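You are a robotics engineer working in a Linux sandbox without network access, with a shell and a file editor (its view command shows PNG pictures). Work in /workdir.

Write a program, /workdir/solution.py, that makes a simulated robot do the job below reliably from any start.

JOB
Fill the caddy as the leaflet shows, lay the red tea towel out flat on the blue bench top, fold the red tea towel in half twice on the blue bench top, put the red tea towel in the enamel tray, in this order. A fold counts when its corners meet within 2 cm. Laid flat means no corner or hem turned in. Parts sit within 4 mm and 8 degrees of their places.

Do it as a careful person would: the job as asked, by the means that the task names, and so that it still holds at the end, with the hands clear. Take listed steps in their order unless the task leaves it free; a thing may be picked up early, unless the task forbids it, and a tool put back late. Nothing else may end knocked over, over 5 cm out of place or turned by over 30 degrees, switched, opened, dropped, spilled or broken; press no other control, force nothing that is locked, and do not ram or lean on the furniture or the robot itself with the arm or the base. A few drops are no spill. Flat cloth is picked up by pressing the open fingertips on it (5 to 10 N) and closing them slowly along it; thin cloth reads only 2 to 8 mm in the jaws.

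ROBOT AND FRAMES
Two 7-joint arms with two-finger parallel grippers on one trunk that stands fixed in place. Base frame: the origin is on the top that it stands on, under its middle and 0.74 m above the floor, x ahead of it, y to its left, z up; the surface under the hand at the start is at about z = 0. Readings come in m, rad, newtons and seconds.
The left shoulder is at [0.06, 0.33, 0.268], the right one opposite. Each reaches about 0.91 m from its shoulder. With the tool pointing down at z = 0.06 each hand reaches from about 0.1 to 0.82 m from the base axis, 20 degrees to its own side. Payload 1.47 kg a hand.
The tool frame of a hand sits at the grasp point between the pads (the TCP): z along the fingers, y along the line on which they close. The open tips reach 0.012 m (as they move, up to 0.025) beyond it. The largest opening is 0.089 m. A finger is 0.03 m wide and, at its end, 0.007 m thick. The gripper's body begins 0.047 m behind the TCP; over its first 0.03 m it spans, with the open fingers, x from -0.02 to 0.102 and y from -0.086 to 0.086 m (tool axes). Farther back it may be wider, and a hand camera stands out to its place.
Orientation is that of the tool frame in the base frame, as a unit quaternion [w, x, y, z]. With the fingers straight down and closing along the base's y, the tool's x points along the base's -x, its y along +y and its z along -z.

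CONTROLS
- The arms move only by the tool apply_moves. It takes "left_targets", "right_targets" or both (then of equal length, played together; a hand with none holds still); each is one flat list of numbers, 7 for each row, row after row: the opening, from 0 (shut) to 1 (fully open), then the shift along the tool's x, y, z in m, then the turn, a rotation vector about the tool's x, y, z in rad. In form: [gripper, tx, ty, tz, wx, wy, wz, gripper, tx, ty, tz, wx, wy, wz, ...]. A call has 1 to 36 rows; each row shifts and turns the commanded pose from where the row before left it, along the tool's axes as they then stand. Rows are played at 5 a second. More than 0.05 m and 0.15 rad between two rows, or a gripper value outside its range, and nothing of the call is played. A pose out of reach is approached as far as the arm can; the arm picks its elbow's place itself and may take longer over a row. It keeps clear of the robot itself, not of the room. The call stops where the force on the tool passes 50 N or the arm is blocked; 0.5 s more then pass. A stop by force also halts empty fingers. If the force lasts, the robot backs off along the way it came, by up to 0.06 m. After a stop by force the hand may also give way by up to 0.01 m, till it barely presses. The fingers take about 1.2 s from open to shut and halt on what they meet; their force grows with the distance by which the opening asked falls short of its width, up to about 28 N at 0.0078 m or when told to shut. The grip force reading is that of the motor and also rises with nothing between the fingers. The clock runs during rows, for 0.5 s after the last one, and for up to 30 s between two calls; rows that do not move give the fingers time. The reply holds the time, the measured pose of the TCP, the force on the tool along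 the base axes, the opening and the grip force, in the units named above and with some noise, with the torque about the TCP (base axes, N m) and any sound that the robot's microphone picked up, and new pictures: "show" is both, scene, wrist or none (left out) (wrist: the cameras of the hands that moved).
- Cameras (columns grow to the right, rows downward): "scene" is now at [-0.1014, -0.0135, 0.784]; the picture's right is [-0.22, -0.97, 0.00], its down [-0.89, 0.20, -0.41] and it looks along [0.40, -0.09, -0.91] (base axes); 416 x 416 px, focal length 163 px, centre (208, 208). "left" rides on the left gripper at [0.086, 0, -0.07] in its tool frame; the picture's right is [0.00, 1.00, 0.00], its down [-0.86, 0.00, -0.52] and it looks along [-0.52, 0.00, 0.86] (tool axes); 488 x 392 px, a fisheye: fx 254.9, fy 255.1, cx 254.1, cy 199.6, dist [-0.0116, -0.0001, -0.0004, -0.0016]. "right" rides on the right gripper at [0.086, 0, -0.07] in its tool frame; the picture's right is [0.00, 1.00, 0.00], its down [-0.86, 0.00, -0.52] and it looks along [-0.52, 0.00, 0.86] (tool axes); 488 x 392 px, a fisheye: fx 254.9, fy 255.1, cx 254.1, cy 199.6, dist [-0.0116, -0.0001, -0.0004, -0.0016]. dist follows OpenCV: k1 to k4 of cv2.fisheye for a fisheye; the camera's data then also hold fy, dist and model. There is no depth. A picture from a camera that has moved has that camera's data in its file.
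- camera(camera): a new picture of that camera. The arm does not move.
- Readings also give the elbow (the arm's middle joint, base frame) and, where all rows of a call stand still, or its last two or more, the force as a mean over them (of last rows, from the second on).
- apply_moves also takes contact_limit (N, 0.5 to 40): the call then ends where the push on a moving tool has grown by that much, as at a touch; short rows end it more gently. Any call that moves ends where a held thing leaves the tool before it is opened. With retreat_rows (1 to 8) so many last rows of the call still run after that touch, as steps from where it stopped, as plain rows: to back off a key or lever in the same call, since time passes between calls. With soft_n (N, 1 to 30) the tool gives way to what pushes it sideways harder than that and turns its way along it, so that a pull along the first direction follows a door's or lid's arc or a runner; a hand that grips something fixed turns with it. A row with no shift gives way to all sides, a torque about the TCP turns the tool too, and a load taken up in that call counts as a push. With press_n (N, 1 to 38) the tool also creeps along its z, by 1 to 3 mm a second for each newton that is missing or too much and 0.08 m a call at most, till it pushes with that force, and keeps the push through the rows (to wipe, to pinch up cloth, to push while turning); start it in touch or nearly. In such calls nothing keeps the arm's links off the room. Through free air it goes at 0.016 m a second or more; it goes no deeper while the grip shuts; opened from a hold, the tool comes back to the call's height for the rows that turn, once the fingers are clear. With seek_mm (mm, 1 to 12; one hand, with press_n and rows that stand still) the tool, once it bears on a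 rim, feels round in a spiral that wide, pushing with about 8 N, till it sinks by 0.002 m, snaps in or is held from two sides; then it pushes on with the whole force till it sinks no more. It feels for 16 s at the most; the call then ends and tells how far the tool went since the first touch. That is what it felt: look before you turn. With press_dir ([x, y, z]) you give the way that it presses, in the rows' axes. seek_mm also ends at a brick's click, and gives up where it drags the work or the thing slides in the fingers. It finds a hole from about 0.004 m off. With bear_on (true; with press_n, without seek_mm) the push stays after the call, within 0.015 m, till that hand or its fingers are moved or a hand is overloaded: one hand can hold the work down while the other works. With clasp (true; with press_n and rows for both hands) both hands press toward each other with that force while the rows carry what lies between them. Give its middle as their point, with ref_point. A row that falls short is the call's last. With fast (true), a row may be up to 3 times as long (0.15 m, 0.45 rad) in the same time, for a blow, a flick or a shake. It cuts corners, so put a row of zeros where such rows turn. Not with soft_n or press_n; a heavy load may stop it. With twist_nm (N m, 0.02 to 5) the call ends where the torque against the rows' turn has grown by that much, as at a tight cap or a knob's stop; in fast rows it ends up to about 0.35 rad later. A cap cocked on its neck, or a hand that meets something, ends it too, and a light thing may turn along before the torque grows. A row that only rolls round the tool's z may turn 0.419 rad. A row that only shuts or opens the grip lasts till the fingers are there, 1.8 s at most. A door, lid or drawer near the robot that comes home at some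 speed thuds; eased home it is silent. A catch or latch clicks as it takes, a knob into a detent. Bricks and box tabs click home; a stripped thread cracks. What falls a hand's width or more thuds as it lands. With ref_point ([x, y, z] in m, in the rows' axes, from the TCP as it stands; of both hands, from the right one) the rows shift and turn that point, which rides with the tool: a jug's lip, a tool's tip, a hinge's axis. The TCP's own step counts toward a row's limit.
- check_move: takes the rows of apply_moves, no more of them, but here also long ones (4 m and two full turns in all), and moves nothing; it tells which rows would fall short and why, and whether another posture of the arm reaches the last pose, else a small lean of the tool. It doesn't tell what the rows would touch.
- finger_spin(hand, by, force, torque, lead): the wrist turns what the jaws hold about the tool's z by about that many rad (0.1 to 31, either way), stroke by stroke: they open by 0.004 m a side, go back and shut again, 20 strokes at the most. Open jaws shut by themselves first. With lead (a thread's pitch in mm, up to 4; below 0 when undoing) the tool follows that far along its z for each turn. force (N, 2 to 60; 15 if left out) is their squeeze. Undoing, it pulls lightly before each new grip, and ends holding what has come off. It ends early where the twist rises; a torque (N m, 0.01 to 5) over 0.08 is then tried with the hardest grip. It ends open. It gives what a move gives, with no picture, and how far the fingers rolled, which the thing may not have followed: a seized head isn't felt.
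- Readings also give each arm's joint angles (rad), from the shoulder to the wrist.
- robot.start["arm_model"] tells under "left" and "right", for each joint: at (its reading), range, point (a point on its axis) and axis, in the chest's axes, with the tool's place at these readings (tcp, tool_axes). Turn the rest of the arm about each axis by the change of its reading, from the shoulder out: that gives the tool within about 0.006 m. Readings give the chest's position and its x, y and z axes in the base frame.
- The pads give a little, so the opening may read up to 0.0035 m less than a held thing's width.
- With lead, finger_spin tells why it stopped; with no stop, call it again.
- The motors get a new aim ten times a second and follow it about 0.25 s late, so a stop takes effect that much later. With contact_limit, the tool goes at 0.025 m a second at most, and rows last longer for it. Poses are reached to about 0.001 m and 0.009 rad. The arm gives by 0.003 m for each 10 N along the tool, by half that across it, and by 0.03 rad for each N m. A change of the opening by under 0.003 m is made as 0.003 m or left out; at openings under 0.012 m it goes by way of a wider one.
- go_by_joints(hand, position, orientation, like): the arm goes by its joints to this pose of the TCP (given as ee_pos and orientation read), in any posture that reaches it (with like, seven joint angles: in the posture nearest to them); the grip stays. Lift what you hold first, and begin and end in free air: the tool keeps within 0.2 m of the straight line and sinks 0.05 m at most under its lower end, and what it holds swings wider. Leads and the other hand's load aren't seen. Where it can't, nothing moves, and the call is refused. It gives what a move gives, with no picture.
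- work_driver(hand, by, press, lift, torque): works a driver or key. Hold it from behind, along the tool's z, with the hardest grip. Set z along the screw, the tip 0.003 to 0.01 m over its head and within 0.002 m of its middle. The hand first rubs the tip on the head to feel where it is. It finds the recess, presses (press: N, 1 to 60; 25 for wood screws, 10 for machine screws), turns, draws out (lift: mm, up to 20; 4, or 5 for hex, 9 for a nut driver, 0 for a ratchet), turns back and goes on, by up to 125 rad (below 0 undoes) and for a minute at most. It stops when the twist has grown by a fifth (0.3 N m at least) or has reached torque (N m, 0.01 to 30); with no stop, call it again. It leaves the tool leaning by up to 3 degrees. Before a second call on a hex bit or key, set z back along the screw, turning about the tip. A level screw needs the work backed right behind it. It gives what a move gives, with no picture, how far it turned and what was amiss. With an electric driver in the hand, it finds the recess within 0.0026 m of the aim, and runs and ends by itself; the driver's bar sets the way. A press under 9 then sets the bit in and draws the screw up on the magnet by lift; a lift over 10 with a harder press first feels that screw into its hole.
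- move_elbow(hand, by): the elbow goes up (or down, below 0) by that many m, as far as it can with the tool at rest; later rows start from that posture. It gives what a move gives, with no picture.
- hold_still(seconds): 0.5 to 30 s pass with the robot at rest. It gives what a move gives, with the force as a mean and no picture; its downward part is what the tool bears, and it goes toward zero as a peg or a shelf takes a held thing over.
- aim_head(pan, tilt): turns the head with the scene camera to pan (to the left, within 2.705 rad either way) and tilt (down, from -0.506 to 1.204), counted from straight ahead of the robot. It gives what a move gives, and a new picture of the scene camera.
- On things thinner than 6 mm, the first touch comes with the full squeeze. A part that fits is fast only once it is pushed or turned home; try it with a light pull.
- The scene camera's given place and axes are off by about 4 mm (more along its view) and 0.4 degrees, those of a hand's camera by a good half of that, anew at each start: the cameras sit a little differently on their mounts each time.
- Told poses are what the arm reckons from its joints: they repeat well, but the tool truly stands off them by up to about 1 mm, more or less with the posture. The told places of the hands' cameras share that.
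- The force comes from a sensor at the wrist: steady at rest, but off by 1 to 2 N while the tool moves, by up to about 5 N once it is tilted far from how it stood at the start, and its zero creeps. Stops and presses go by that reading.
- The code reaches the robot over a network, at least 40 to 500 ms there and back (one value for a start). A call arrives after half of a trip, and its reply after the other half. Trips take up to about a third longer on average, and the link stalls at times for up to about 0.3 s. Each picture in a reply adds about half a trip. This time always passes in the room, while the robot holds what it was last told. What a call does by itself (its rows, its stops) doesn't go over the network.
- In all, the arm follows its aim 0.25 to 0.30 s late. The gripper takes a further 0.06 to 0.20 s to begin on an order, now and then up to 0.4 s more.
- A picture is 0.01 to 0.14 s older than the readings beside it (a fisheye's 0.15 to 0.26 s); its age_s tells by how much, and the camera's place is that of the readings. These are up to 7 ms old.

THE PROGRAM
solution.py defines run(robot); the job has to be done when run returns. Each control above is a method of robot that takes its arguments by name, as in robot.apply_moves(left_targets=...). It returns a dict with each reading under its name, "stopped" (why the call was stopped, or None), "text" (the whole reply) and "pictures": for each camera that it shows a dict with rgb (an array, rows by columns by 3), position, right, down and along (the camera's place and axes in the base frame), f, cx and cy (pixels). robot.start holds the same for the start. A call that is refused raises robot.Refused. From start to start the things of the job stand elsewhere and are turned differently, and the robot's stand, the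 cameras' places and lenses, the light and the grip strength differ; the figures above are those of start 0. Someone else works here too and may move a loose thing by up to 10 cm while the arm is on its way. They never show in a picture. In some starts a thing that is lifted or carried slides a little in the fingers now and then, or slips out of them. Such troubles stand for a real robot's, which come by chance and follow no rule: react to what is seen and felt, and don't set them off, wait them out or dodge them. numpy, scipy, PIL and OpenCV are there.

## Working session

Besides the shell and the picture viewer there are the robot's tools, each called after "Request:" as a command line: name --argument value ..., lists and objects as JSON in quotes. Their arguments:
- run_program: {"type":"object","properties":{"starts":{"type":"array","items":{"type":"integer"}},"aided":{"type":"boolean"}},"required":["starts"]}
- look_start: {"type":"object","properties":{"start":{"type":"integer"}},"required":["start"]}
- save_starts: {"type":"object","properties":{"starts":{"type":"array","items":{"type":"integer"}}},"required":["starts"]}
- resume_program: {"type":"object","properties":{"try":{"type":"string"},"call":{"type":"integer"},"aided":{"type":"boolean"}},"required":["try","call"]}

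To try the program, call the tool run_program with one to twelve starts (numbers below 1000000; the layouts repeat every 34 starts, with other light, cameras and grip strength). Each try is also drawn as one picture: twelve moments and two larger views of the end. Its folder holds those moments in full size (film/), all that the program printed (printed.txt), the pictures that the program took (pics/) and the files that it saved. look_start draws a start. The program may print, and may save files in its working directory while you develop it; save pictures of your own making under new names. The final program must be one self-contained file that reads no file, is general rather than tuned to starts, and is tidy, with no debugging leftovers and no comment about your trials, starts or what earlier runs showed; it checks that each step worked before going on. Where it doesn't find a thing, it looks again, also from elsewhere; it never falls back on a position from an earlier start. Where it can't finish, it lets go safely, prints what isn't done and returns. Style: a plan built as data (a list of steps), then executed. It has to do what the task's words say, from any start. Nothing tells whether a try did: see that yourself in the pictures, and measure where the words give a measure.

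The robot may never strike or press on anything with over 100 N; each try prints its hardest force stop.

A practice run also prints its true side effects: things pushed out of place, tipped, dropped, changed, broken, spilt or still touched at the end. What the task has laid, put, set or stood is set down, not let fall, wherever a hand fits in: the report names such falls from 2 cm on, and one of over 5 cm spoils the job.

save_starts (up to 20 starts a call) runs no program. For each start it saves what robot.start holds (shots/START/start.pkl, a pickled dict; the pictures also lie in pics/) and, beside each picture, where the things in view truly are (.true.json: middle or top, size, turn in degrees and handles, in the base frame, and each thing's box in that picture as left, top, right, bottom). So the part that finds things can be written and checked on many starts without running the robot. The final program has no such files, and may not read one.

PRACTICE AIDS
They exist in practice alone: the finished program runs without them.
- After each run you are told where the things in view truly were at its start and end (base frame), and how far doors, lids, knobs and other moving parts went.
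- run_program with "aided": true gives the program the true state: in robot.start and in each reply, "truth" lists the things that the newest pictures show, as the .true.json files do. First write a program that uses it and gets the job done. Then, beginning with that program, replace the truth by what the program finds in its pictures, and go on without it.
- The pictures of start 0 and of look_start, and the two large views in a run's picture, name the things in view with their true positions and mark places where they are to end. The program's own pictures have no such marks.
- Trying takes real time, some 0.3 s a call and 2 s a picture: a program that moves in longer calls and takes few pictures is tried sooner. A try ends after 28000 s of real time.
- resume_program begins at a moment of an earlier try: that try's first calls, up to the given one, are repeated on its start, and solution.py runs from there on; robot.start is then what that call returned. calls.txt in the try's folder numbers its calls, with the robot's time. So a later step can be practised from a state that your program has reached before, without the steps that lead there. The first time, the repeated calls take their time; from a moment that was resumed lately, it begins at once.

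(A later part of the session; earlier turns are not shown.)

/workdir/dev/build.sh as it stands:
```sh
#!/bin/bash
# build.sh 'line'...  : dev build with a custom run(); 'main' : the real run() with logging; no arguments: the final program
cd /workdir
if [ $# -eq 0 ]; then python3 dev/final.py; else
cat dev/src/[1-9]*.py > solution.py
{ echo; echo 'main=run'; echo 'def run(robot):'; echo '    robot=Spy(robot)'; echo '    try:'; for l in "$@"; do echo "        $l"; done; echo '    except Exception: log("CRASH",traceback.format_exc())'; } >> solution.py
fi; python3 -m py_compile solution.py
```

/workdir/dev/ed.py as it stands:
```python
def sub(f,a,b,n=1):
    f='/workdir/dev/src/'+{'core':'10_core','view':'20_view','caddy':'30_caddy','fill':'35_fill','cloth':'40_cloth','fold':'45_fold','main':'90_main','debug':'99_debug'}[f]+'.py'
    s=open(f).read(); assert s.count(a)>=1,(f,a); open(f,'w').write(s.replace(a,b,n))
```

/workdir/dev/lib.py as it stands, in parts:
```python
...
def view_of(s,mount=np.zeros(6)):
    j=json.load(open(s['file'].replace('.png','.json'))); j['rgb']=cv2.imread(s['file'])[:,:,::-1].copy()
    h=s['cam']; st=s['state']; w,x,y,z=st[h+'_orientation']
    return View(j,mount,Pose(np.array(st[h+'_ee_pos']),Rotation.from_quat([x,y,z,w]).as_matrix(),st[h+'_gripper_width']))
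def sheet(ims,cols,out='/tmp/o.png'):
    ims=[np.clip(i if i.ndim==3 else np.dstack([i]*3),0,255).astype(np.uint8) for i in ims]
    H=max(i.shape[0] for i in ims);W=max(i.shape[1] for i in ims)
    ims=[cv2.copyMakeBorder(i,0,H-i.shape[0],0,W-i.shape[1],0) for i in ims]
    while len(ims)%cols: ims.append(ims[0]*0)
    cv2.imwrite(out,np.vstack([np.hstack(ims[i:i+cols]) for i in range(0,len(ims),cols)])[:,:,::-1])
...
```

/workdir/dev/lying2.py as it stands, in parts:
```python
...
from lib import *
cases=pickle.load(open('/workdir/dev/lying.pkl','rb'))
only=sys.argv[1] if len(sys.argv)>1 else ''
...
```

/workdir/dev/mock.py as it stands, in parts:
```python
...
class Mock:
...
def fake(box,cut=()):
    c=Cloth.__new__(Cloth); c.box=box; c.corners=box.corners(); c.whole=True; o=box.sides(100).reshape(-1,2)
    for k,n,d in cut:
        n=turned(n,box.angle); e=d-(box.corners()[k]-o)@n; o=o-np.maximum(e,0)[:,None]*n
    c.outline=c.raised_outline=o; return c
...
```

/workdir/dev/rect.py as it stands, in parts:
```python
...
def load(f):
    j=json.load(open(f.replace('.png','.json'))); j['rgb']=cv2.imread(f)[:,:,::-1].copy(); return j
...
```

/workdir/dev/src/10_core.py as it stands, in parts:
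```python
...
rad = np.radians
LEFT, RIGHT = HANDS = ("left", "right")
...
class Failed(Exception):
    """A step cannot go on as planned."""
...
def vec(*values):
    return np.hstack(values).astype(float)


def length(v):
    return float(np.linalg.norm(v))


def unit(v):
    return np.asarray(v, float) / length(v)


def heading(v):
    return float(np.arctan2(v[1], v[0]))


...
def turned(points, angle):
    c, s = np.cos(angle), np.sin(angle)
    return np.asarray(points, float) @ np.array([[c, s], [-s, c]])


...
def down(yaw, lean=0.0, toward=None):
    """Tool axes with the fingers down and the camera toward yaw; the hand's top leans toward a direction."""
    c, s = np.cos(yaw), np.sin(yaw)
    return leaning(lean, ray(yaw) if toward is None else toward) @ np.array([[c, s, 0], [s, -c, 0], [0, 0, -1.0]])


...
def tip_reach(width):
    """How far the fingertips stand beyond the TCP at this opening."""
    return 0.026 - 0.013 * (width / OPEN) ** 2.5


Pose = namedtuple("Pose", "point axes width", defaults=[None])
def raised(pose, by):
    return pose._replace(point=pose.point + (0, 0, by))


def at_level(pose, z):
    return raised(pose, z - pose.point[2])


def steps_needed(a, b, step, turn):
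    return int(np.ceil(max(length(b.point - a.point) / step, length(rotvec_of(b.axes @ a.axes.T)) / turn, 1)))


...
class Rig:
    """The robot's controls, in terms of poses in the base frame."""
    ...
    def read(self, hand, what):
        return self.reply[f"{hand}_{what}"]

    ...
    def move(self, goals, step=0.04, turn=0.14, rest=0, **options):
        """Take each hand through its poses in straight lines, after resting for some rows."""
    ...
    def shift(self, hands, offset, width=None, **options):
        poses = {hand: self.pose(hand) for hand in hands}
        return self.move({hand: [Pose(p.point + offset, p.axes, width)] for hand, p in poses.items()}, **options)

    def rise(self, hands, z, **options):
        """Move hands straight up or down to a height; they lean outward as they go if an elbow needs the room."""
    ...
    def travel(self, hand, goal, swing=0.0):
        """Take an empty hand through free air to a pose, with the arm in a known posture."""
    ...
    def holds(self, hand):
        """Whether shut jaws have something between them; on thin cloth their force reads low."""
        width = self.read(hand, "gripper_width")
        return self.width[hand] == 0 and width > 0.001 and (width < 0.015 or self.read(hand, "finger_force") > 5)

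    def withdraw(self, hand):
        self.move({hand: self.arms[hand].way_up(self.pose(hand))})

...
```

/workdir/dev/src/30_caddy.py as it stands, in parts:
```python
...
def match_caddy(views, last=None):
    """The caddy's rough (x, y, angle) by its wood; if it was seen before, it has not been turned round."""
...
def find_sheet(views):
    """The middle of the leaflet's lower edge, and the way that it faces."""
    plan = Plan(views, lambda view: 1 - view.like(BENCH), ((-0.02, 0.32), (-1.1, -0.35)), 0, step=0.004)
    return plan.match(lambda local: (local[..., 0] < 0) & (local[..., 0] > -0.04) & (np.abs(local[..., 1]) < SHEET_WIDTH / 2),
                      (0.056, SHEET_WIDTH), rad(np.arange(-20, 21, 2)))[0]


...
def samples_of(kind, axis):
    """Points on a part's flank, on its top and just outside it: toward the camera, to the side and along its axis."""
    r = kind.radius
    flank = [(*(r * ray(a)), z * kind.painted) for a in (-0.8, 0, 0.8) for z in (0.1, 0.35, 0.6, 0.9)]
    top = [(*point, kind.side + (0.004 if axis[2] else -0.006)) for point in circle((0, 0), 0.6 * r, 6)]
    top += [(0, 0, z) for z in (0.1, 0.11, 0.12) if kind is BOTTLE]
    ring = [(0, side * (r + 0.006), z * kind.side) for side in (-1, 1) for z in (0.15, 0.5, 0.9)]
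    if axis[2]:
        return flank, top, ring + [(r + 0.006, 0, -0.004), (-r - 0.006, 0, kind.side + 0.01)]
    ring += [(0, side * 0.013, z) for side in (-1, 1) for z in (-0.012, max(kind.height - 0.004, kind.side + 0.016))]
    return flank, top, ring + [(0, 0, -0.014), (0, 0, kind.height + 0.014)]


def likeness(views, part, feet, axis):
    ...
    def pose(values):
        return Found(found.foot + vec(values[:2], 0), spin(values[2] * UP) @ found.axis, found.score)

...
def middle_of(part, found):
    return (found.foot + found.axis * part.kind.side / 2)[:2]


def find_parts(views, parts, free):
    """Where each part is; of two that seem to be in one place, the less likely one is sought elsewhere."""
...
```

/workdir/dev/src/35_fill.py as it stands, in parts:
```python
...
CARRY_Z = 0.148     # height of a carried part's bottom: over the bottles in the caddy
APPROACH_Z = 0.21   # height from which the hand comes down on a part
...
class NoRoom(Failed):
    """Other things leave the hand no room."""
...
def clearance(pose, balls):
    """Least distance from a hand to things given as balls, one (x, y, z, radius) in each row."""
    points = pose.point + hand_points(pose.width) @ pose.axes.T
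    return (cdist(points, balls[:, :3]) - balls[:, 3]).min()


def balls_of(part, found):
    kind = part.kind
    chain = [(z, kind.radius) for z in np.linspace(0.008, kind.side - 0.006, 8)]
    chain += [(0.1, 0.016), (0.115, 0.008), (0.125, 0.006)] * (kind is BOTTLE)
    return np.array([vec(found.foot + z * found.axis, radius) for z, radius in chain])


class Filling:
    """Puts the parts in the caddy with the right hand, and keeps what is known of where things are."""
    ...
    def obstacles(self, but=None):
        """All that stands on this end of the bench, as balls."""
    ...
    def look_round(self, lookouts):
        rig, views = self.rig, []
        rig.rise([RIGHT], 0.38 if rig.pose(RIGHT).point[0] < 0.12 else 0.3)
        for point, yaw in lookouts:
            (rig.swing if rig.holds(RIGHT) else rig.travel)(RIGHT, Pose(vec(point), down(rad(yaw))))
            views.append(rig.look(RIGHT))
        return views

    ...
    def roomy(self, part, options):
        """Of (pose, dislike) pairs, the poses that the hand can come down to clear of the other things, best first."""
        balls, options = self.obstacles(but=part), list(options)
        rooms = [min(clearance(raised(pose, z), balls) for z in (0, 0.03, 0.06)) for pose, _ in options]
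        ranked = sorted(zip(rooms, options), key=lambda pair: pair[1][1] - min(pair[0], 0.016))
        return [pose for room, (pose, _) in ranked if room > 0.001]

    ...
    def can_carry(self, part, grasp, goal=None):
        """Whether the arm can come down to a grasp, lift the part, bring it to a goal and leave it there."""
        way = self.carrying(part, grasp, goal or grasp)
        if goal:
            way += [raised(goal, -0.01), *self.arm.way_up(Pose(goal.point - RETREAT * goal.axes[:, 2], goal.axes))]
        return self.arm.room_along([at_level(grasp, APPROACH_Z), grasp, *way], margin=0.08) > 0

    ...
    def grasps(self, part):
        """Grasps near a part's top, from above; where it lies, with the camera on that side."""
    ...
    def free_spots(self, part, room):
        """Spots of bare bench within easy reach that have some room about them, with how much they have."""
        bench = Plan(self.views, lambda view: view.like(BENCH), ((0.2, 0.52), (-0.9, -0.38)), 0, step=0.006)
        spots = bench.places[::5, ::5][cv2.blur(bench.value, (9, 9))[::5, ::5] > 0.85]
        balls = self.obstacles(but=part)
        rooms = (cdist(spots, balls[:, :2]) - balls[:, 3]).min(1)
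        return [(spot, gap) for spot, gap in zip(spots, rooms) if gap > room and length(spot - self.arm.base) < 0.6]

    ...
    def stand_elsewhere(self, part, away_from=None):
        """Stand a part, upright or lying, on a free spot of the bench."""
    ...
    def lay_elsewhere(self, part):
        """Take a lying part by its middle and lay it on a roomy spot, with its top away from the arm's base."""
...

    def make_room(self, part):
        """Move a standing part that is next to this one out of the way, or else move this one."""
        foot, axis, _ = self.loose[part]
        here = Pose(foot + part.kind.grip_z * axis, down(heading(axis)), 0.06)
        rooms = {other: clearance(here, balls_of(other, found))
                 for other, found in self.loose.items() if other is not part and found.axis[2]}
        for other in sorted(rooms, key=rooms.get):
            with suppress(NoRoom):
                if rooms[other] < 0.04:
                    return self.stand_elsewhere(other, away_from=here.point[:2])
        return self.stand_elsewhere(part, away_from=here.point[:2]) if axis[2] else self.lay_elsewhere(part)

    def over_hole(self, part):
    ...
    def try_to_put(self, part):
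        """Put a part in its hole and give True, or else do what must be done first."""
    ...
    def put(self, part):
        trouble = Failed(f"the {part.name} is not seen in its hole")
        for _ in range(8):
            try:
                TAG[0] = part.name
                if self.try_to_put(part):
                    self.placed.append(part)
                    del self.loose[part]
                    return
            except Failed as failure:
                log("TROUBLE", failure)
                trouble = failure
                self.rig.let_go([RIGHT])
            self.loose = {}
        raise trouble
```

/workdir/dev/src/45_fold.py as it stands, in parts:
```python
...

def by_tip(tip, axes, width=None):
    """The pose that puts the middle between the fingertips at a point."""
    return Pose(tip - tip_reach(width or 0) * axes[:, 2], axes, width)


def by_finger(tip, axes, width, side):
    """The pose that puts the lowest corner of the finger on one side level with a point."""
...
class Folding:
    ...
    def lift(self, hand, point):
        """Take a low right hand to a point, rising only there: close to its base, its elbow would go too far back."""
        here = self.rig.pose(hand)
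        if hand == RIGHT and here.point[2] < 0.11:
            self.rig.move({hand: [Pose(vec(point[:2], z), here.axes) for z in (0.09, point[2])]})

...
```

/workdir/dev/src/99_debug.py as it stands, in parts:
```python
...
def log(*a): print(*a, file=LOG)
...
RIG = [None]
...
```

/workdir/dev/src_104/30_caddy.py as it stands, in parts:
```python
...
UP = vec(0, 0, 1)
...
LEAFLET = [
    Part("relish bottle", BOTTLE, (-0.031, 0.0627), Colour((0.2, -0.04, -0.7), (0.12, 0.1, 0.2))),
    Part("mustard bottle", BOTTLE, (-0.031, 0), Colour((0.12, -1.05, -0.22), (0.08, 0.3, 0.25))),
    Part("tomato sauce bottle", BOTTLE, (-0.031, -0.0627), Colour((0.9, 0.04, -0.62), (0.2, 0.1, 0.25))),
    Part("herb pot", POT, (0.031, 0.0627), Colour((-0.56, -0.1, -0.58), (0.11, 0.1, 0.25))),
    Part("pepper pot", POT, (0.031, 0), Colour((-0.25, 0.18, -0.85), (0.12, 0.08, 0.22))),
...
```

```bash
cd /workdir/dev && python3 - <<'E'
from ed import sub
sub('fill','''    def release(self, part):''','''    def lift(self, part):
        self.rig.rise([RIGHT], CARRY_Z + part.kind.grip_z, step=0.025)
        if not self.rig.holds(RIGHT):
            raise Failed(f"the {part.name} has slipped out of the jaws")

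    def release(self, part):''')
sub('fill','''        rig = self.rig
        rig.rise([RIGHT], CARRY_Z + part.kind.grip_z, step=0.025)
        rig.move({RIGHT: self.carrying''','''        rig = self.rig
        self.lift(part)
        rig.move({RIGHT: self.carrying''')
sub('fill','''        rig.rise([RIGHT], CARRY_Z + part.kind.grip_z, step=0.025)
        for lookouts''','''        self.lift(part)
        for lookouts''')
E
cat mockfill.py; grep -n 'Stopped\|pose \|TROUBLE' ../runs/114_start450/log.txt | cut -c1-160; grep -n "out of the right" -B12 ../runs/114_start450/log.txt | cut -c1-150
```

```text
# offline: the filling's moves on true places, with parts moved at random
src=open('/workdir/dev/mock.py').read(); exec(src[:src.index('def fake(')])
from multiprocessing import Pool
Rig.look=lambda s,h:None
def one(arg):
    l,seed=arg; rng=np.random.default_rng(seed*100+l); t=TR[l]; m=Mock(l); rig=Rig(m); f=Filling(rig); k=t['sauce caddy']; lf=t['leaflet']
    caddy=vec(k['centre'][:2],rad(k['yaw']-90)); a=rad(lf['yaw']-90); sheet=vec(lf['centre'][:2]+0.0965*ray(a),a)
    at={p:np.array(t[p.name]['centre'][:2]) for p in LEAFLET}; f.caddy,f.sheet=caddy,sheet; lying={}
    edge=t['blue bench top']['top'][0]+0.358
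    def known(): return {p:(Found(vec(at[p],0),UP,1) if p not in lying else Found(vec(at[p]-lying[p]*p.kind.height/2,p.kind.radius),vec(lying[p],0),1)) for p in f.empty()}
    for p in ([LEAFLET[i] for i in rng.choice(6,2,replace=False)] if seed else []):
        lie=seed>=100 and not lying
        for _ in range(200):
            f.loose=known(); q=at[p]+rng.uniform(0.03,0.1)*ray(rng.uniform(0,7)); b=f.obstacles(but=p); b=b[b[:,2]<0.1]; r=p.kind.height/2 if lie else p.kind.radius
            if (np.linalg.norm(b[:,:2]-q,axis=1)-b[:,3]).min()>r+0.015 and 0.125<length(q-(0.06,-0.33))<0.68 and q[0]<edge-0.03 and -0.92<q[1]<-0.38 and turned(q-sheet[:2],-a)[0]>0.04:
                at[p]=q
                if lie: lying[p]=ray(rng.uniform(0,7))
                break
    notes=[]
    def survey(): f.look_round(LOOKOUTS[0]); f.loose=known()
    f.survey=survey; f.look_closer=lambda p:np.zeros(3); f.stands_in_hole=lambda p:True
    class P:
        def __init__(s,v,layer,area,z,step): s.places=grid(np.arange(*area[0],step),np.arange(*area[1],step)); s.value=np.float32((s.places[...,0]<edge)&(s.places[...,1]<-0.46))
    globals().update(fit_caddy=lambda v,e,c:c,Plan=P,log=lambda *a:notes.append(str(a[1])[:46]) if a[0]=='TROUBLE' else None)
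    take=f.take; st={}
    def take2(p,g): m.held=2*p.kind.radius-0.001; take(p,g); st['g']=g; st['foot']=f.loose[p].foot; st['axis']=f.loose[p].axis
    f.take=take2; sd=f.set_down
    def sd2(p,pose):
        sd(p,pose); R=pose.axes@st['g'].axes.T; ax=R@st['axis']; at[p]=(pose.point+R@(st['foot']-st['g'].point))[:2]; lying.pop(p,None)
        if ax[2]<0.5: lying[p]=ax[:2]; at[p]+=ax[:2]*p.kind.height/2
        notes.append('moved '+p.name[:4]+('(lay)' if p in lying else ''))
    f.set_down=sd2
    am=m.apply_moves
    def am2(**kw):
        r=am(**kw)
        if r['right_gripper_width']<0.003: r['right_gripper_width']=m.st['right_gripper_width']=getattr(m,'held',0.002)
        return r
    m.apply_moves=am2
    try:
        rig.travel(LEFT,PARKED)
        for p in LEAFLET: f.put(p)
        res='ok'
    except Failed as e: res='FAIL %s %s %s %s'%(e,p.name,at[p].round(3),'lying %.0f'%np.degrees(heading(lying[p])) if p in lying else '')
    return l,seed,res,notes[:4],m.margin
seeds=list(map(int,sys.argv[1:]))
with Pool(2) as pool:
    R=pool.map(one,[(l,s) for s in seeds for l in range(34)])
for r in R:
    if r[2]!='ok' or r[4] or any(not n.startswith('moved') for n in r[3]): print(*r)
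print(len(R),'runs; failed',sum(r[2]!='ok' for r in R),'; with moves',sum(bool(r[3]) for r in R),'; lay',sum(any('(lay' in n for n in r[3]) for r in R))
17:pose [ 0.3149 -0.6633  0.087 ] yaw -105 lean -0
30:  >> stopped in row 6 (right hand): the force on the tool changed by as much as was asked; the commanded pose now lies on the row's line, as far along as the
63:TROUBLE a pose is out of the right arm's reach
90:pose [ 0.4846 -0.8182  0.0291] yaw -106 lean 15 to [ 0.4098 -0.4419  0.0821] yaw -89
101:  >> stopped in row 4 (right hand): the force on the tool changed by as much as was asked; the commanded pose now lies on the row's line, as far along as th
118:pose [ 0.4125 -0.4533  0.087 ] yaw -105 lean -0
131:  >> stopped in row 5 (right hand): the force on the tool changed by as much as was asked; the commanded pose now lies on the row's line, as far along as th
140:pose [ 0.3124 -0.5242  0.087 ] yaw -105 lean -0
153:  >> stopped in row 6 (right hand): the force on the tool changed by as much as was asked; the commanded pose now lies on the row's line, as far along as th
162:pose [ 0.3449 -0.5886  0.06  ] yaw 30 lean -0
175:  >> stopped in row 6 (right hand): the force on the tool changed by as much as was asked; the commanded pose now lies on the row's line, as far along as th
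184:pose [ 0.3153 -0.7845  0.06  ] yaw -15 lean -0
197:  >> stopped in row 3 (right hand): the force on the tool changed by as much as was asked; the commanded pose now lies on the row's line, as far along as th
203:  >> stopped in row 2 (right hand): the force on the tool changed by as much as was asked; the commanded pose now lies on the row's line, as far along as th
212:pose [ 0.3273 -0.4471  0.06  ] yaw -15 lean -0
222:  >> stopped in row 1 (right hand): the held thing left the tool; the commanded pose is now the measured one
251:pose [ 0.3244 -0.3953  0.0312] yaw -96 lean 25 to [ 0.3761 -0.5853  0.0572] yaw -75
262:  >> stopped in row 4 (right hand): the force on the tool changed by as much as was asked; the commanded pose now lies on the row's line, as far along as th
275:pose [ 0.3816 -0.6012  0.06  ] yaw -150 lean 10
288:  >> stopped in row 4 (right hand): the force on the tool changed by as much as was asked; the commanded pose now lies on the row's line, as far along as th
294:  >> stopped in row 2 (right hand): the force on the tool changed by as much as was asked; the commanded pose now lies on the row's line, as far along as th
51-  #30 go_by r [0.504, -0.7521, 0.2105] F [0.4, 0.2, -0.1] w 0.0535 0.0 t 54.0 elb [ 0.18 -0.44  0.52]
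52-  #31 apply r [0.5035, -0.7522, 0.1468] F [0.2, 0.6, 0.3] w 0.0595 0.1 t 55.1 elb [ 0.19 -0.45  0.51]
53-  #32 pic 9 right
54-STILL 0.79 0.80 err [-2.7 -3.8  0. ] tilt 0
55-    err [-0.7 -1.3  0. ] tilt 0
56-  #33 apply r [0.5053, -0.7488, 0.0867] F [0.2, 0.4, 0.2] w 0.0595 0.1 t 58.8 elb [ 0.21 -0.46  0.49]
57-  #34 apply r [0.5052, -0.7489, 0.0865] F [0.4, 0.4, 0.4] w 0.0415 27.8 t 60.4 elb [ 0.21 -0.46  0.49]
58-  #35 apply r [0.5049, -0.7483, 0.0998] F [0.3, 0.1, -1.7] w 0.0415 27.8 t 61.3 elb [ 0.2  -0.46  0.49]
59-  #36 apply r [0.4963, -0.7797, 0.08] F [0.4, 0.4, -1.6] w 0.0415 27.6 t 63.2 elb [ 0.19 -0.56  0.41]
60-  #37 apply r [0.4961, -0.7797, 0.0797] F [0.3, 0.3, 0.1] w 0.0696 0.1 t 64.6 elb [ 0.19 -0.56  0.41]
61-  #38 apply r [0.4965, -0.7797, 0.1996] F [0.2, 0.5, -0.6] w 0.0696 0.0 t 66.1 elb [ 0.19 -0.54  0.43]
62-TOPPLED mustard bottle [-0.2588 -0.9659 -0.    ]
63:TROUBLE a pose is out of the right arm's reach
```

```bash
cd /workdir/dev && python3 - <<'E'
from ed import sub
sub('fill','''        rig, views = self.rig, []
        rig.rise([RIGHT], 0.38 if''','''        rig, views = self.rig, []
        home = self.arm.base - rig.pose(RIGHT).point[:2]
        if length(home) > 0.58:
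            rig.shift([RIGHT], vec((length(home) - 0.56) * unit(home), 0.03))
        rig.rise([RIGHT], 0.38 if''')
E
cat > /tmp/m.py <<'E'
src=open('/workdir/dev/mock.py').read(); exec(src[:src.index('def fake(')])
c=pickle.load(open('/workdir/dev/lying.pkl','rb'))
for c in [x for x in c if '451' in x['run']][-1:]:
    m=Mock(451%34); rig=Rig(m); f=Filling(rig); f.views=[view_of(s,c['mount']) for s in c['S']]
    f.caddy=match_caddy(f.views); f.sheet=find_sheet(f.views); print(f.sheet,c['truth']['leaflet'])
    f.loose=find_parts(f.views,LEAFLET,f.is_free); part=LEAFLET[0]; print(f.loose[part])
    print(turned(f.loose[part].foot[:2]-f.sheet[:2],-f.sheet[2]),turned((f.loose[part].foot+0.09*f.loose[part].axis)[:2]-f.sheet[:2],-f.sheet[2]))
    f.handle=lambda *a:print('HANDLE',a[1])
    print(len(f.grasps(part)),[f.can_carry(part,g) for g in f.grasps(part)])
    axis,kind=f.loose[part].axis,part.kind; middle=vec(middle_of(part,f.loose[part]),0.027); balls=f.obstacles(but=part)
    for w in (0.02,0.01):
      for half,lean,along in product((0,np.pi),rad([0,-30]),(0,0.015,0.03)):
        g=Pose(middle+along*axis+0.012*abs(lean)*UP,down(heading(axis)+half,lean),0.042+w)
        print(w,half,lean,along,'%.4f'%min(clearance(raised(g,z),balls) for z in (0,.03,.06)),f.can_carry(part,g))
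    try: f.try_to_put(part)
    except Failed as e: print(e)
E
cd .. && python3 /tmp/m.py
```

```text
[ 0.16 -0.62  0.  ] {'name': 'leaflet', 'centre': [0.067, -0.619, 0.133], 'size': [0.42, 0.193, 0.265], 'yaw': 90.0, 'tilt': 0, 'foot_top_z': [0.0, 0.265]}
Found(foot=array([ 0.1738, -0.491 ,  0.021 ]), axis=array([ 0.2304, -0.9731,  0.    ]), score=np.float64(0.7514123591519417))
[0.0138 0.129 ] [0.0345 0.0414]
0 []
0.02 0 0.0 0 -0.0117 True
0.02 0 0.0 0.015 -0.0107 True
0.02 0 0.0 0.03 -0.0076 True
0.02 0 -0.5235987755982988 0 -0.0096 False
0.02 0 -0.5235987755982988 0.015 -0.0098 False
0.02 0 -0.5235987755982988 0.03 -0.0077 False
0.02 3.141592653589793 0.0 0 -0.0117 True
0.02 3.141592653589793 0.0 0.015 -0.0107 True
0.02 3.141592653589793 0.0 0.03 -0.0076 True
0.02 3.141592653589793 -0.5235987755982988 0 -0.0096 False
0.02 3.141592653589793 -0.5235987755982988 0.015 -0.0062 False
0.02 3.141592653589793 -0.5235987755982988 0.03 -0.0039 False
0.01 0 0.0 0 -0.0100 True
0.01 0 0.0 0.015 -0.0066 True
0.01 0 0.0 0.03 -0.0032 True
0.01 0 -0.5235987755982988 0 -0.0079 False
0.01 0 -0.5235987755982988 0.015 -0.0071 False
0.01 0 -0.5235987755982988 0.03 -0.0058 False
0.01 3.141592653589793 0.0 0 -0.0100 True
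0.01 3.141592653589793 0.0 0.015 -0.0066 True
0.01 3.141592653589793 0.0 0.03 -0.0032 True
0.01 3.141592653589793 -0.5235987755982988 0 -0.0058 False
0.01 3.141592653589793 -0.5235987755982988 0.015 -0.0035 False
0.01 3.141592653589793 -0.5235987755982988 0.03 -0.0008 False
there is no room for the hand at the relish bottle
```

```bash
cd /workdir/dev && python3 - <<'E'
from ed import sub
bt='''def by_tip(tip, axes, width=None):
    """The pose that puts the middle between the fingertips at a point."""
    return Pose(tip - tip_reach(width or 0) * axes[:, 2], axes, width)


'''
sub('fold',bt,'')
sub('core','def steps_needed(',bt+'def steps_needed(')
sub('fill','''    def make_room(self, part):''','''    def drag_clear(self, part):
        """Set the fingertips astride a lying part that has no room beside it, and draw it toward a free spot."""
        rig, found, radius = self.rig, self.loose[part], part.kind.radius
        middle, own, balls = middle_of(part, found), balls_of(part, found), self.obstacles(but=part)
        shifts = [vec(0.04 * unit(spot - middle), 0) for spot, _ in self.free_spots(part, 0.045)]
        poses = self.roomy(part, [(by_tip(vec(middle, 1.87 * radius), down(heading(found.axis) + half), radius), 0)
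                                  for half in (0, np.pi)])
        pose = next(filter(partial(self.can_carry, part), poses), None)
        if not (pose and shifts):
            raise NoRoom(f"there is no room for the hand at the {part.name}")

        def room(shift):
            return (cdist(own[:, :3] + shift, balls[:, :3]) - balls[:, 3] - own[:, 3:]).min()

        log("DRAG", pose.point, max(shifts, key=lambda shift: room(shift / 2) + room(shift)))
        rig.travel(RIGHT, at_level(pose, APPROACH_Z))
        rig.move({RIGHT: [raised(pose, 0.03)]})
        rig.move({RIGHT: [raised(pose, -0.005)]}, step=0.005, contact_limit=2)
        rig.shift([RIGHT], max(shifts, key=lambda shift: room(shift / 2) + room(shift)), step=0.003, rest=2, press_n=3)
        rig.withdraw(RIGHT)

    def make_room(self, part):''')
sub('fill','''        return self.stand_elsewhere(part, away_from=here.point[:2]) if axis[2] else self.lay_elsewhere(part)
''','''        if axis[2]:
            return self.stand_elsewhere(part, away_from=here.point[:2])
        with suppress(NoRoom):
            return self.lay_elsewhere(part)
        return self.drag_clear(part)
''')
sub('fill','for _ in range(8):','for _ in range(10):')
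E
cd .. && grep -n 'TROUBLE stopped' -B3 -A6 runs/114_start451/log.txt | cut -c1-140; sed -n 66,76p runs/114_start451/calls.txt | cut -c1-100
cat >> dev/src/99_debug.py <<'E'
def dev_parts(rig, parts):
    RIG[0] = rig; f = Filling(rig); f.placed = [p for i, p in enumerate(LEAFLET) if i < parts[0]]
    for i in parts: f.put(LEAFLET[i])
E
dev/build.sh 'dev_parts(Rig(robot), [0])'; python3 /tmp/m.py 2>&1 | tail -5
```

```text
104-  #63 apply r [0.2276, -0.5639, 0.0274] F [-0.6, 0.6, 2.9] w 0.0429 26.7 t 146.6 elb [ 0.06 -0.34  0.57]
105-  >> stopped in row 8 (right hand): the held thing left the tool; the commanded pose is now the measured one
106-  #64 apply r [0.2267, -0.5636, 0.1996] F [0.0, 0.0, -0.1] w 0.0 9.1 t 148.9 elb [-0.04 -0.22  0.52]
107:TROUBLE stopped in row 8 (right hand): the held thing left the tool; the commanded pose is now the measured one
108-  #65 apply r [0.2266, -0.5634, 0.1993] F [0.2, -0.2, 0.0] w 0.02 0.1 t 150.2 elb [-0.04 -0.22  0.52]
109-  #66 apply r [0.2264, -0.5638, 0.2005] F [0.1, -0.1, 0.0] w 0.02 0.2 t 151.2 elb [-0.04 -0.22  0.52]
110-  #67 apply r [0.2268, -0.5635, 0.2993] F [0.0, 0.0, -0.1] w 0.02 0.2 t 152.5 elb [-0.04 -0.21  0.52]
111-  #68 go_by r [0.3303, -0.72, 0.3296] F [0.1, -0.2, -0.1] w 0.02 0.1 t 157.2 elb [ 0.09 -0.37  0.56]
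112-  #69 pic 18 right
113-  #70 go_by r [0.4206, -0.6296, 0.2699] F [-0.1, 0.0, 0.0] w 0.02 0.1 t 159.8 elb [ 0.1  -0.36  0.56]
66 151.2 s apply_moves
67 152.5 s apply_moves
68 157.2 s go_by_joints
69 157.4 s camera
70 159.8 s go_by_joints
71 159.9 s camera
72 162.7 s go_by_joints
73 162.8 s camera
74 174.4 s apply_moves
75 176.6 s go_by_joints
76 176.8 s camera
0.01 3.141592653589793 0.0 0.015 -0.0066 True
0.01 3.141592653589793 0.0 0.03 -0.0032 True
0.01 3.141592653589793 -0.5235987755982988 0 -0.0058 False
0.01 3.141592653589793 -0.5235987755982988 0.015 -0.0035 False
0.01 3.141592653589793 -0.5235987755982988 0.03 -0.0008 False
```

Request:
resume_program --try "114_start451" --call 66 --aided true

```text
start 451: the program ran to its end; ended at 307 s after 66 calls; force stops 0; side effects: none; picture: runs/115_start451/film.png
truly, at the start (base frame, m): sauce caddy middle [0.518, -0.706, 0.017], turned 90.0 degrees; tomato sauce bottle middle [0.241, -0.764, 0.065], turned 98.0 degrees; mustard bottle middle [0.301, -0.841, 0.065], turned 71.0 degrees; relish bottle middle [0.266, -0.614, 0.065], turned 148.0 degrees; salt pot middle [0.469, -0.566, 0.035], turned -85.0 degrees; pepper pot middle [0.272, -0.547, 0.035], turned 138.0 degrees; herb pot middle [0.313, -0.483, 0.035], turned 79.0 degrees; red tea towel middle [0.403, -0.296, 0.003], its own corners [[0.475, -0.258, 0.002], [0.227, -0.085, 0.004], [0.389, -0.321, 0.002], [0.574, -0.506, 0.004]], 72% lying open; blue bench top top [0.24, -0.3, 0.0], turned 90.0 degrees; towel tray top [0.395, 0.045, 0.004], turned 90.0 degrees; enamel tray middle [0.395, 0.045, 0.015], turned 90.0 degrees; leaflet middle [0.067, -0.619, 0.133], turned 90.0 degrees
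truly, at the end (base frame, m): sauce caddy middle [0.516, -0.706, 0.017], turned 91.0 degrees; tomato sauce bottle middle [0.241, -0.764, 0.065], turned 98.0 degrees; mustard bottle middle [0.301, -0.841, 0.065], turned 71.0 degrees; relish bottle middle [0.484, -0.645, 0.073], turned 127.0 degrees; salt pot middle [0.469, -0.566, 0.035], turned -85.0 degrees; herb pot middle [0.313, -0.483, 0.035], turned 79.0 degrees; red tea towel middle [0.403, -0.296, 0.003], its own corners [[0.475, -0.258, 0.002], [0.227, -0.085, 0.004], [0.389, -0.321, 0.002], [0.574, -0.506, 0.004]], 72% lying open; blue bench top top [0.24, -0.3, 0.0], turned 90.0 degrees; towel tray top [0.395, 0.045, 0.004], turned 90.0 degrees; leaflet middle [0.067, -0.619, 0.133], turned 90.0 degrees
```

```bash
cd /workdir && grep -v 'FOUND [mthps]\|pic\|go_by\|^    ' runs/115_start451/log.txt | cut -c1-150 | sed -n 4,60p
```

```text
FOUND relish bottle [ 0.1735 -0.4919  0.021 ] [ 0.2391 -0.971   0.    ] 0.74 err [-4. -2.  0.] tilt 90
DRAG [ 0.1842 -0.5356  0.0649] [ 0.04   -0.0008  0.    ]
  #16 apply r [0.1842, -0.5349, 0.0955] F [-0.1, 0.2, -0.1] w 0.02 0.0 t 193.3 elb [-0.01 -0.22  0.54]
  >> stopped in row 8 (right hand): the force on the tool changed by as much as was asked; the commanded pose now lies on the row's line, as far along
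  #17 apply r [0.1843, -0.5365, 0.0647] F [0.3, 0.2, 0.3] w 0.02 0.5 t 195.8 elb [ 0.01 -0.25  0.55]
  #18 apply r [0.2254, -0.5365, 0.0658] F [-0.2, 1.1, 2.9] w 0.02 0.2 t 199.7 elb [ 0.02 -0.28  0.56]
  #19 apply r [0.2245, -0.5365, 0.199] F [0.1, -0.4, 0.0] w 0.02 0.1 t 201.1 elb [-0.03 -0.21  0.52]
  #20 apply r [0.2241, -0.5371, 0.2995] F [0.0, -0.1, -0.5] w 0.02 0.0 t 202.5 elb [-0.04 -0.2   0.52]
FOUND relish bottle [ 0.2013 -0.4925  0.021 ] [ 0.2197 -0.9756  0.    ] 0.92 err [-3.4  0.   0. ] tilt 90
  #27 apply r [0.3299, -0.5599, 0.3003] F [0.0, -0.1, 0.0] w 0.02 0.1 t 217.3 elb [ 0.   -0.29  0.56]
FOUND relish bottle [ 0.201  -0.4929  0.021 ] [ 0.2246 -0.9745  0.    ] 0.88 err [-3.4 -0.3  0. ] tilt 90
pose [ 0.2199 -0.575   0.0312] yaw -77 lean 25 to [ 0.3484 -0.6199  0.0842] yaw -81
  #35 apply r [0.2198, -0.5757, 0.1408] F [0.4, -0.5, 0.1] w 0.0614 0.1 t 242.0 elb [ 0.07 -0.35  0.57]
STILL 0.76 0.76 err [-3.4 -0.3  0. ] tilt 90
  #37 apply r [0.2204, -0.5752, 0.0312] F [0.2, -0.5, -0.3] w 0.0614 0.0 t 247.8 elb [ 0.11 -0.41  0.55]
  #38 apply r [0.2209, -0.5751, 0.0311] F [0.6, -0.4, -0.2] w 0.0411 27.9 t 249.3 elb [ 0.11 -0.41  0.55]
  #39 apply r [0.2207, -0.5748, 0.2345] F [0.6, -0.4, -2.1] w 0.0411 27.5 t 251.8 elb [ 0.05 -0.31  0.56]
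  #40 apply r [0.3486, -0.6202, 0.2348] F [-0.5, 0.2, -2.3] w 0.0411 28.4 t 255.5 elb [ 0.12 -0.1   0.45]
  #41 apply r [0.3482, -0.6206, 0.0907] F [-0.4, 0.3, -2.2] w 0.0411 27.4 t 261.8 elb [ 0.22 -0.09  0.32]
  >> stopped in row 5 (right hand): the force on the tool changed by as much as was asked; the commanded pose now lies on the row's line, as far along
  #42 apply r [0.3485, -0.6206, 0.0856] F [-0.4, 0.6, -0.5] w 0.0411 28.7 t 263.6 elb [ 0.23 -0.09  0.32]
  #43 apply r [0.3485, -0.6206, 0.0856] F [-0.4, 0.4, -0.5] w 0.0536 0.1 t 264.8 elb [ 0.23 -0.09  0.32]
  #44 apply r [0.342, -0.58, 0.1047] F [-0.5, 0.3, -0.7] w 0.0536 0.1 t 266.4 elb [ 0.16 -0.07  0.36]
  #45 apply r [0.342, -0.5796, 0.1995] F [0.2, 0.1, -0.3] w 0.0536 0.1 t 269.3 elb [ 0.04 -0.31  0.56]
  #46 apply r [0.3419, -0.58, 0.3007] F [0.0, -0.2, -0.4] w 0.0536 0.0 t 270.6 elb [ 0.02 -0.3   0.56]
FOUND relish bottle [ 0.347  -0.6322  0.    ] [0. 0. 1.] 0.70 err [-3.  -1.2  0. ] tilt 0
pose [ 0.347  -0.6322  0.087 ] yaw -90 lean -0
  #54 apply r [0.3473, -0.633, 0.148] F [0.4, -0.4, 0.5] w 0.0614 0.1 t 287.7 elb [ 0.08 -0.35  0.56]
STILL 0.52 0.65 err [-3.  -1.2  0. ] tilt 0
  #56 apply r [0.346, -0.6309, 0.0865] F [0.1, -0.1, 0.1] w 0.0614 0.1 t 291.2 elb [ 0.11 -0.38  0.56]
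  #57 apply r [0.3461, -0.631, 0.0868] F [0.1, 0.0, 0.2] w 0.0414 27.0 t 293.2 elb [ 0.11 -0.38  0.56]
  #58 apply r [0.3463, -0.63, 0.2354] F [0.2, 0.1, -2.1] w 0.0414 26.8 t 295.1 elb [ 0.06 -0.33  0.57]
  #59 apply r [0.485, -0.6428, 0.2346] F [-0.2, -0.2, -1.8] w 0.0414 27.5 t 296.8 elb [ 0.14 -0.4   0.55]
OVER [ 0.9 -0.5]
  #61 apply r [0.4844, -0.6443, 0.1399] F [0.0, 0.0, -1.7] w 0.0414 26.9 t 299.3 elb [ 0.16 -0.41  0.53]
  >> stopped in row 6 (right hand): the force on the tool changed by as much as was asked; the commanded pose now lies on the row's line, as far along
  #62 apply r [0.4837, -0.6448, 0.0949] F [-0.2, 0.4, 0.1] w 0.0414 27.3 t 302.4 elb [ 0.18 -0.42  0.52]
DEPTH 0.0079 4
  #63 apply r [0.4837, -0.6448, 0.0948] F [0.0, 0.0, -0.1] w 0.0536 0.1 t 303.6 elb [ 0.18 -0.42  0.52]
  #64 apply r [0.4833, -0.6437, 0.1392] F [-0.4, 0.0, -0.5] w 0.0536 0.0 t 304.7 elb [ 0.16 -0.41  0.53]
  #65 apply r [0.4843, -0.6435, 0.1996] F [0.0, -0.1, -0.4] w 0.0536 0.0 t 306.7 elb [ 0.15 -0.4   0.54]
SEATED 0.79 err [0.8 1.5 0. ] tilt 0
```

```bash
cd /workdir && cp -r dev/src dev/src_115 && dev/build.sh 'main(robot)'
```

```text
(no output)
```

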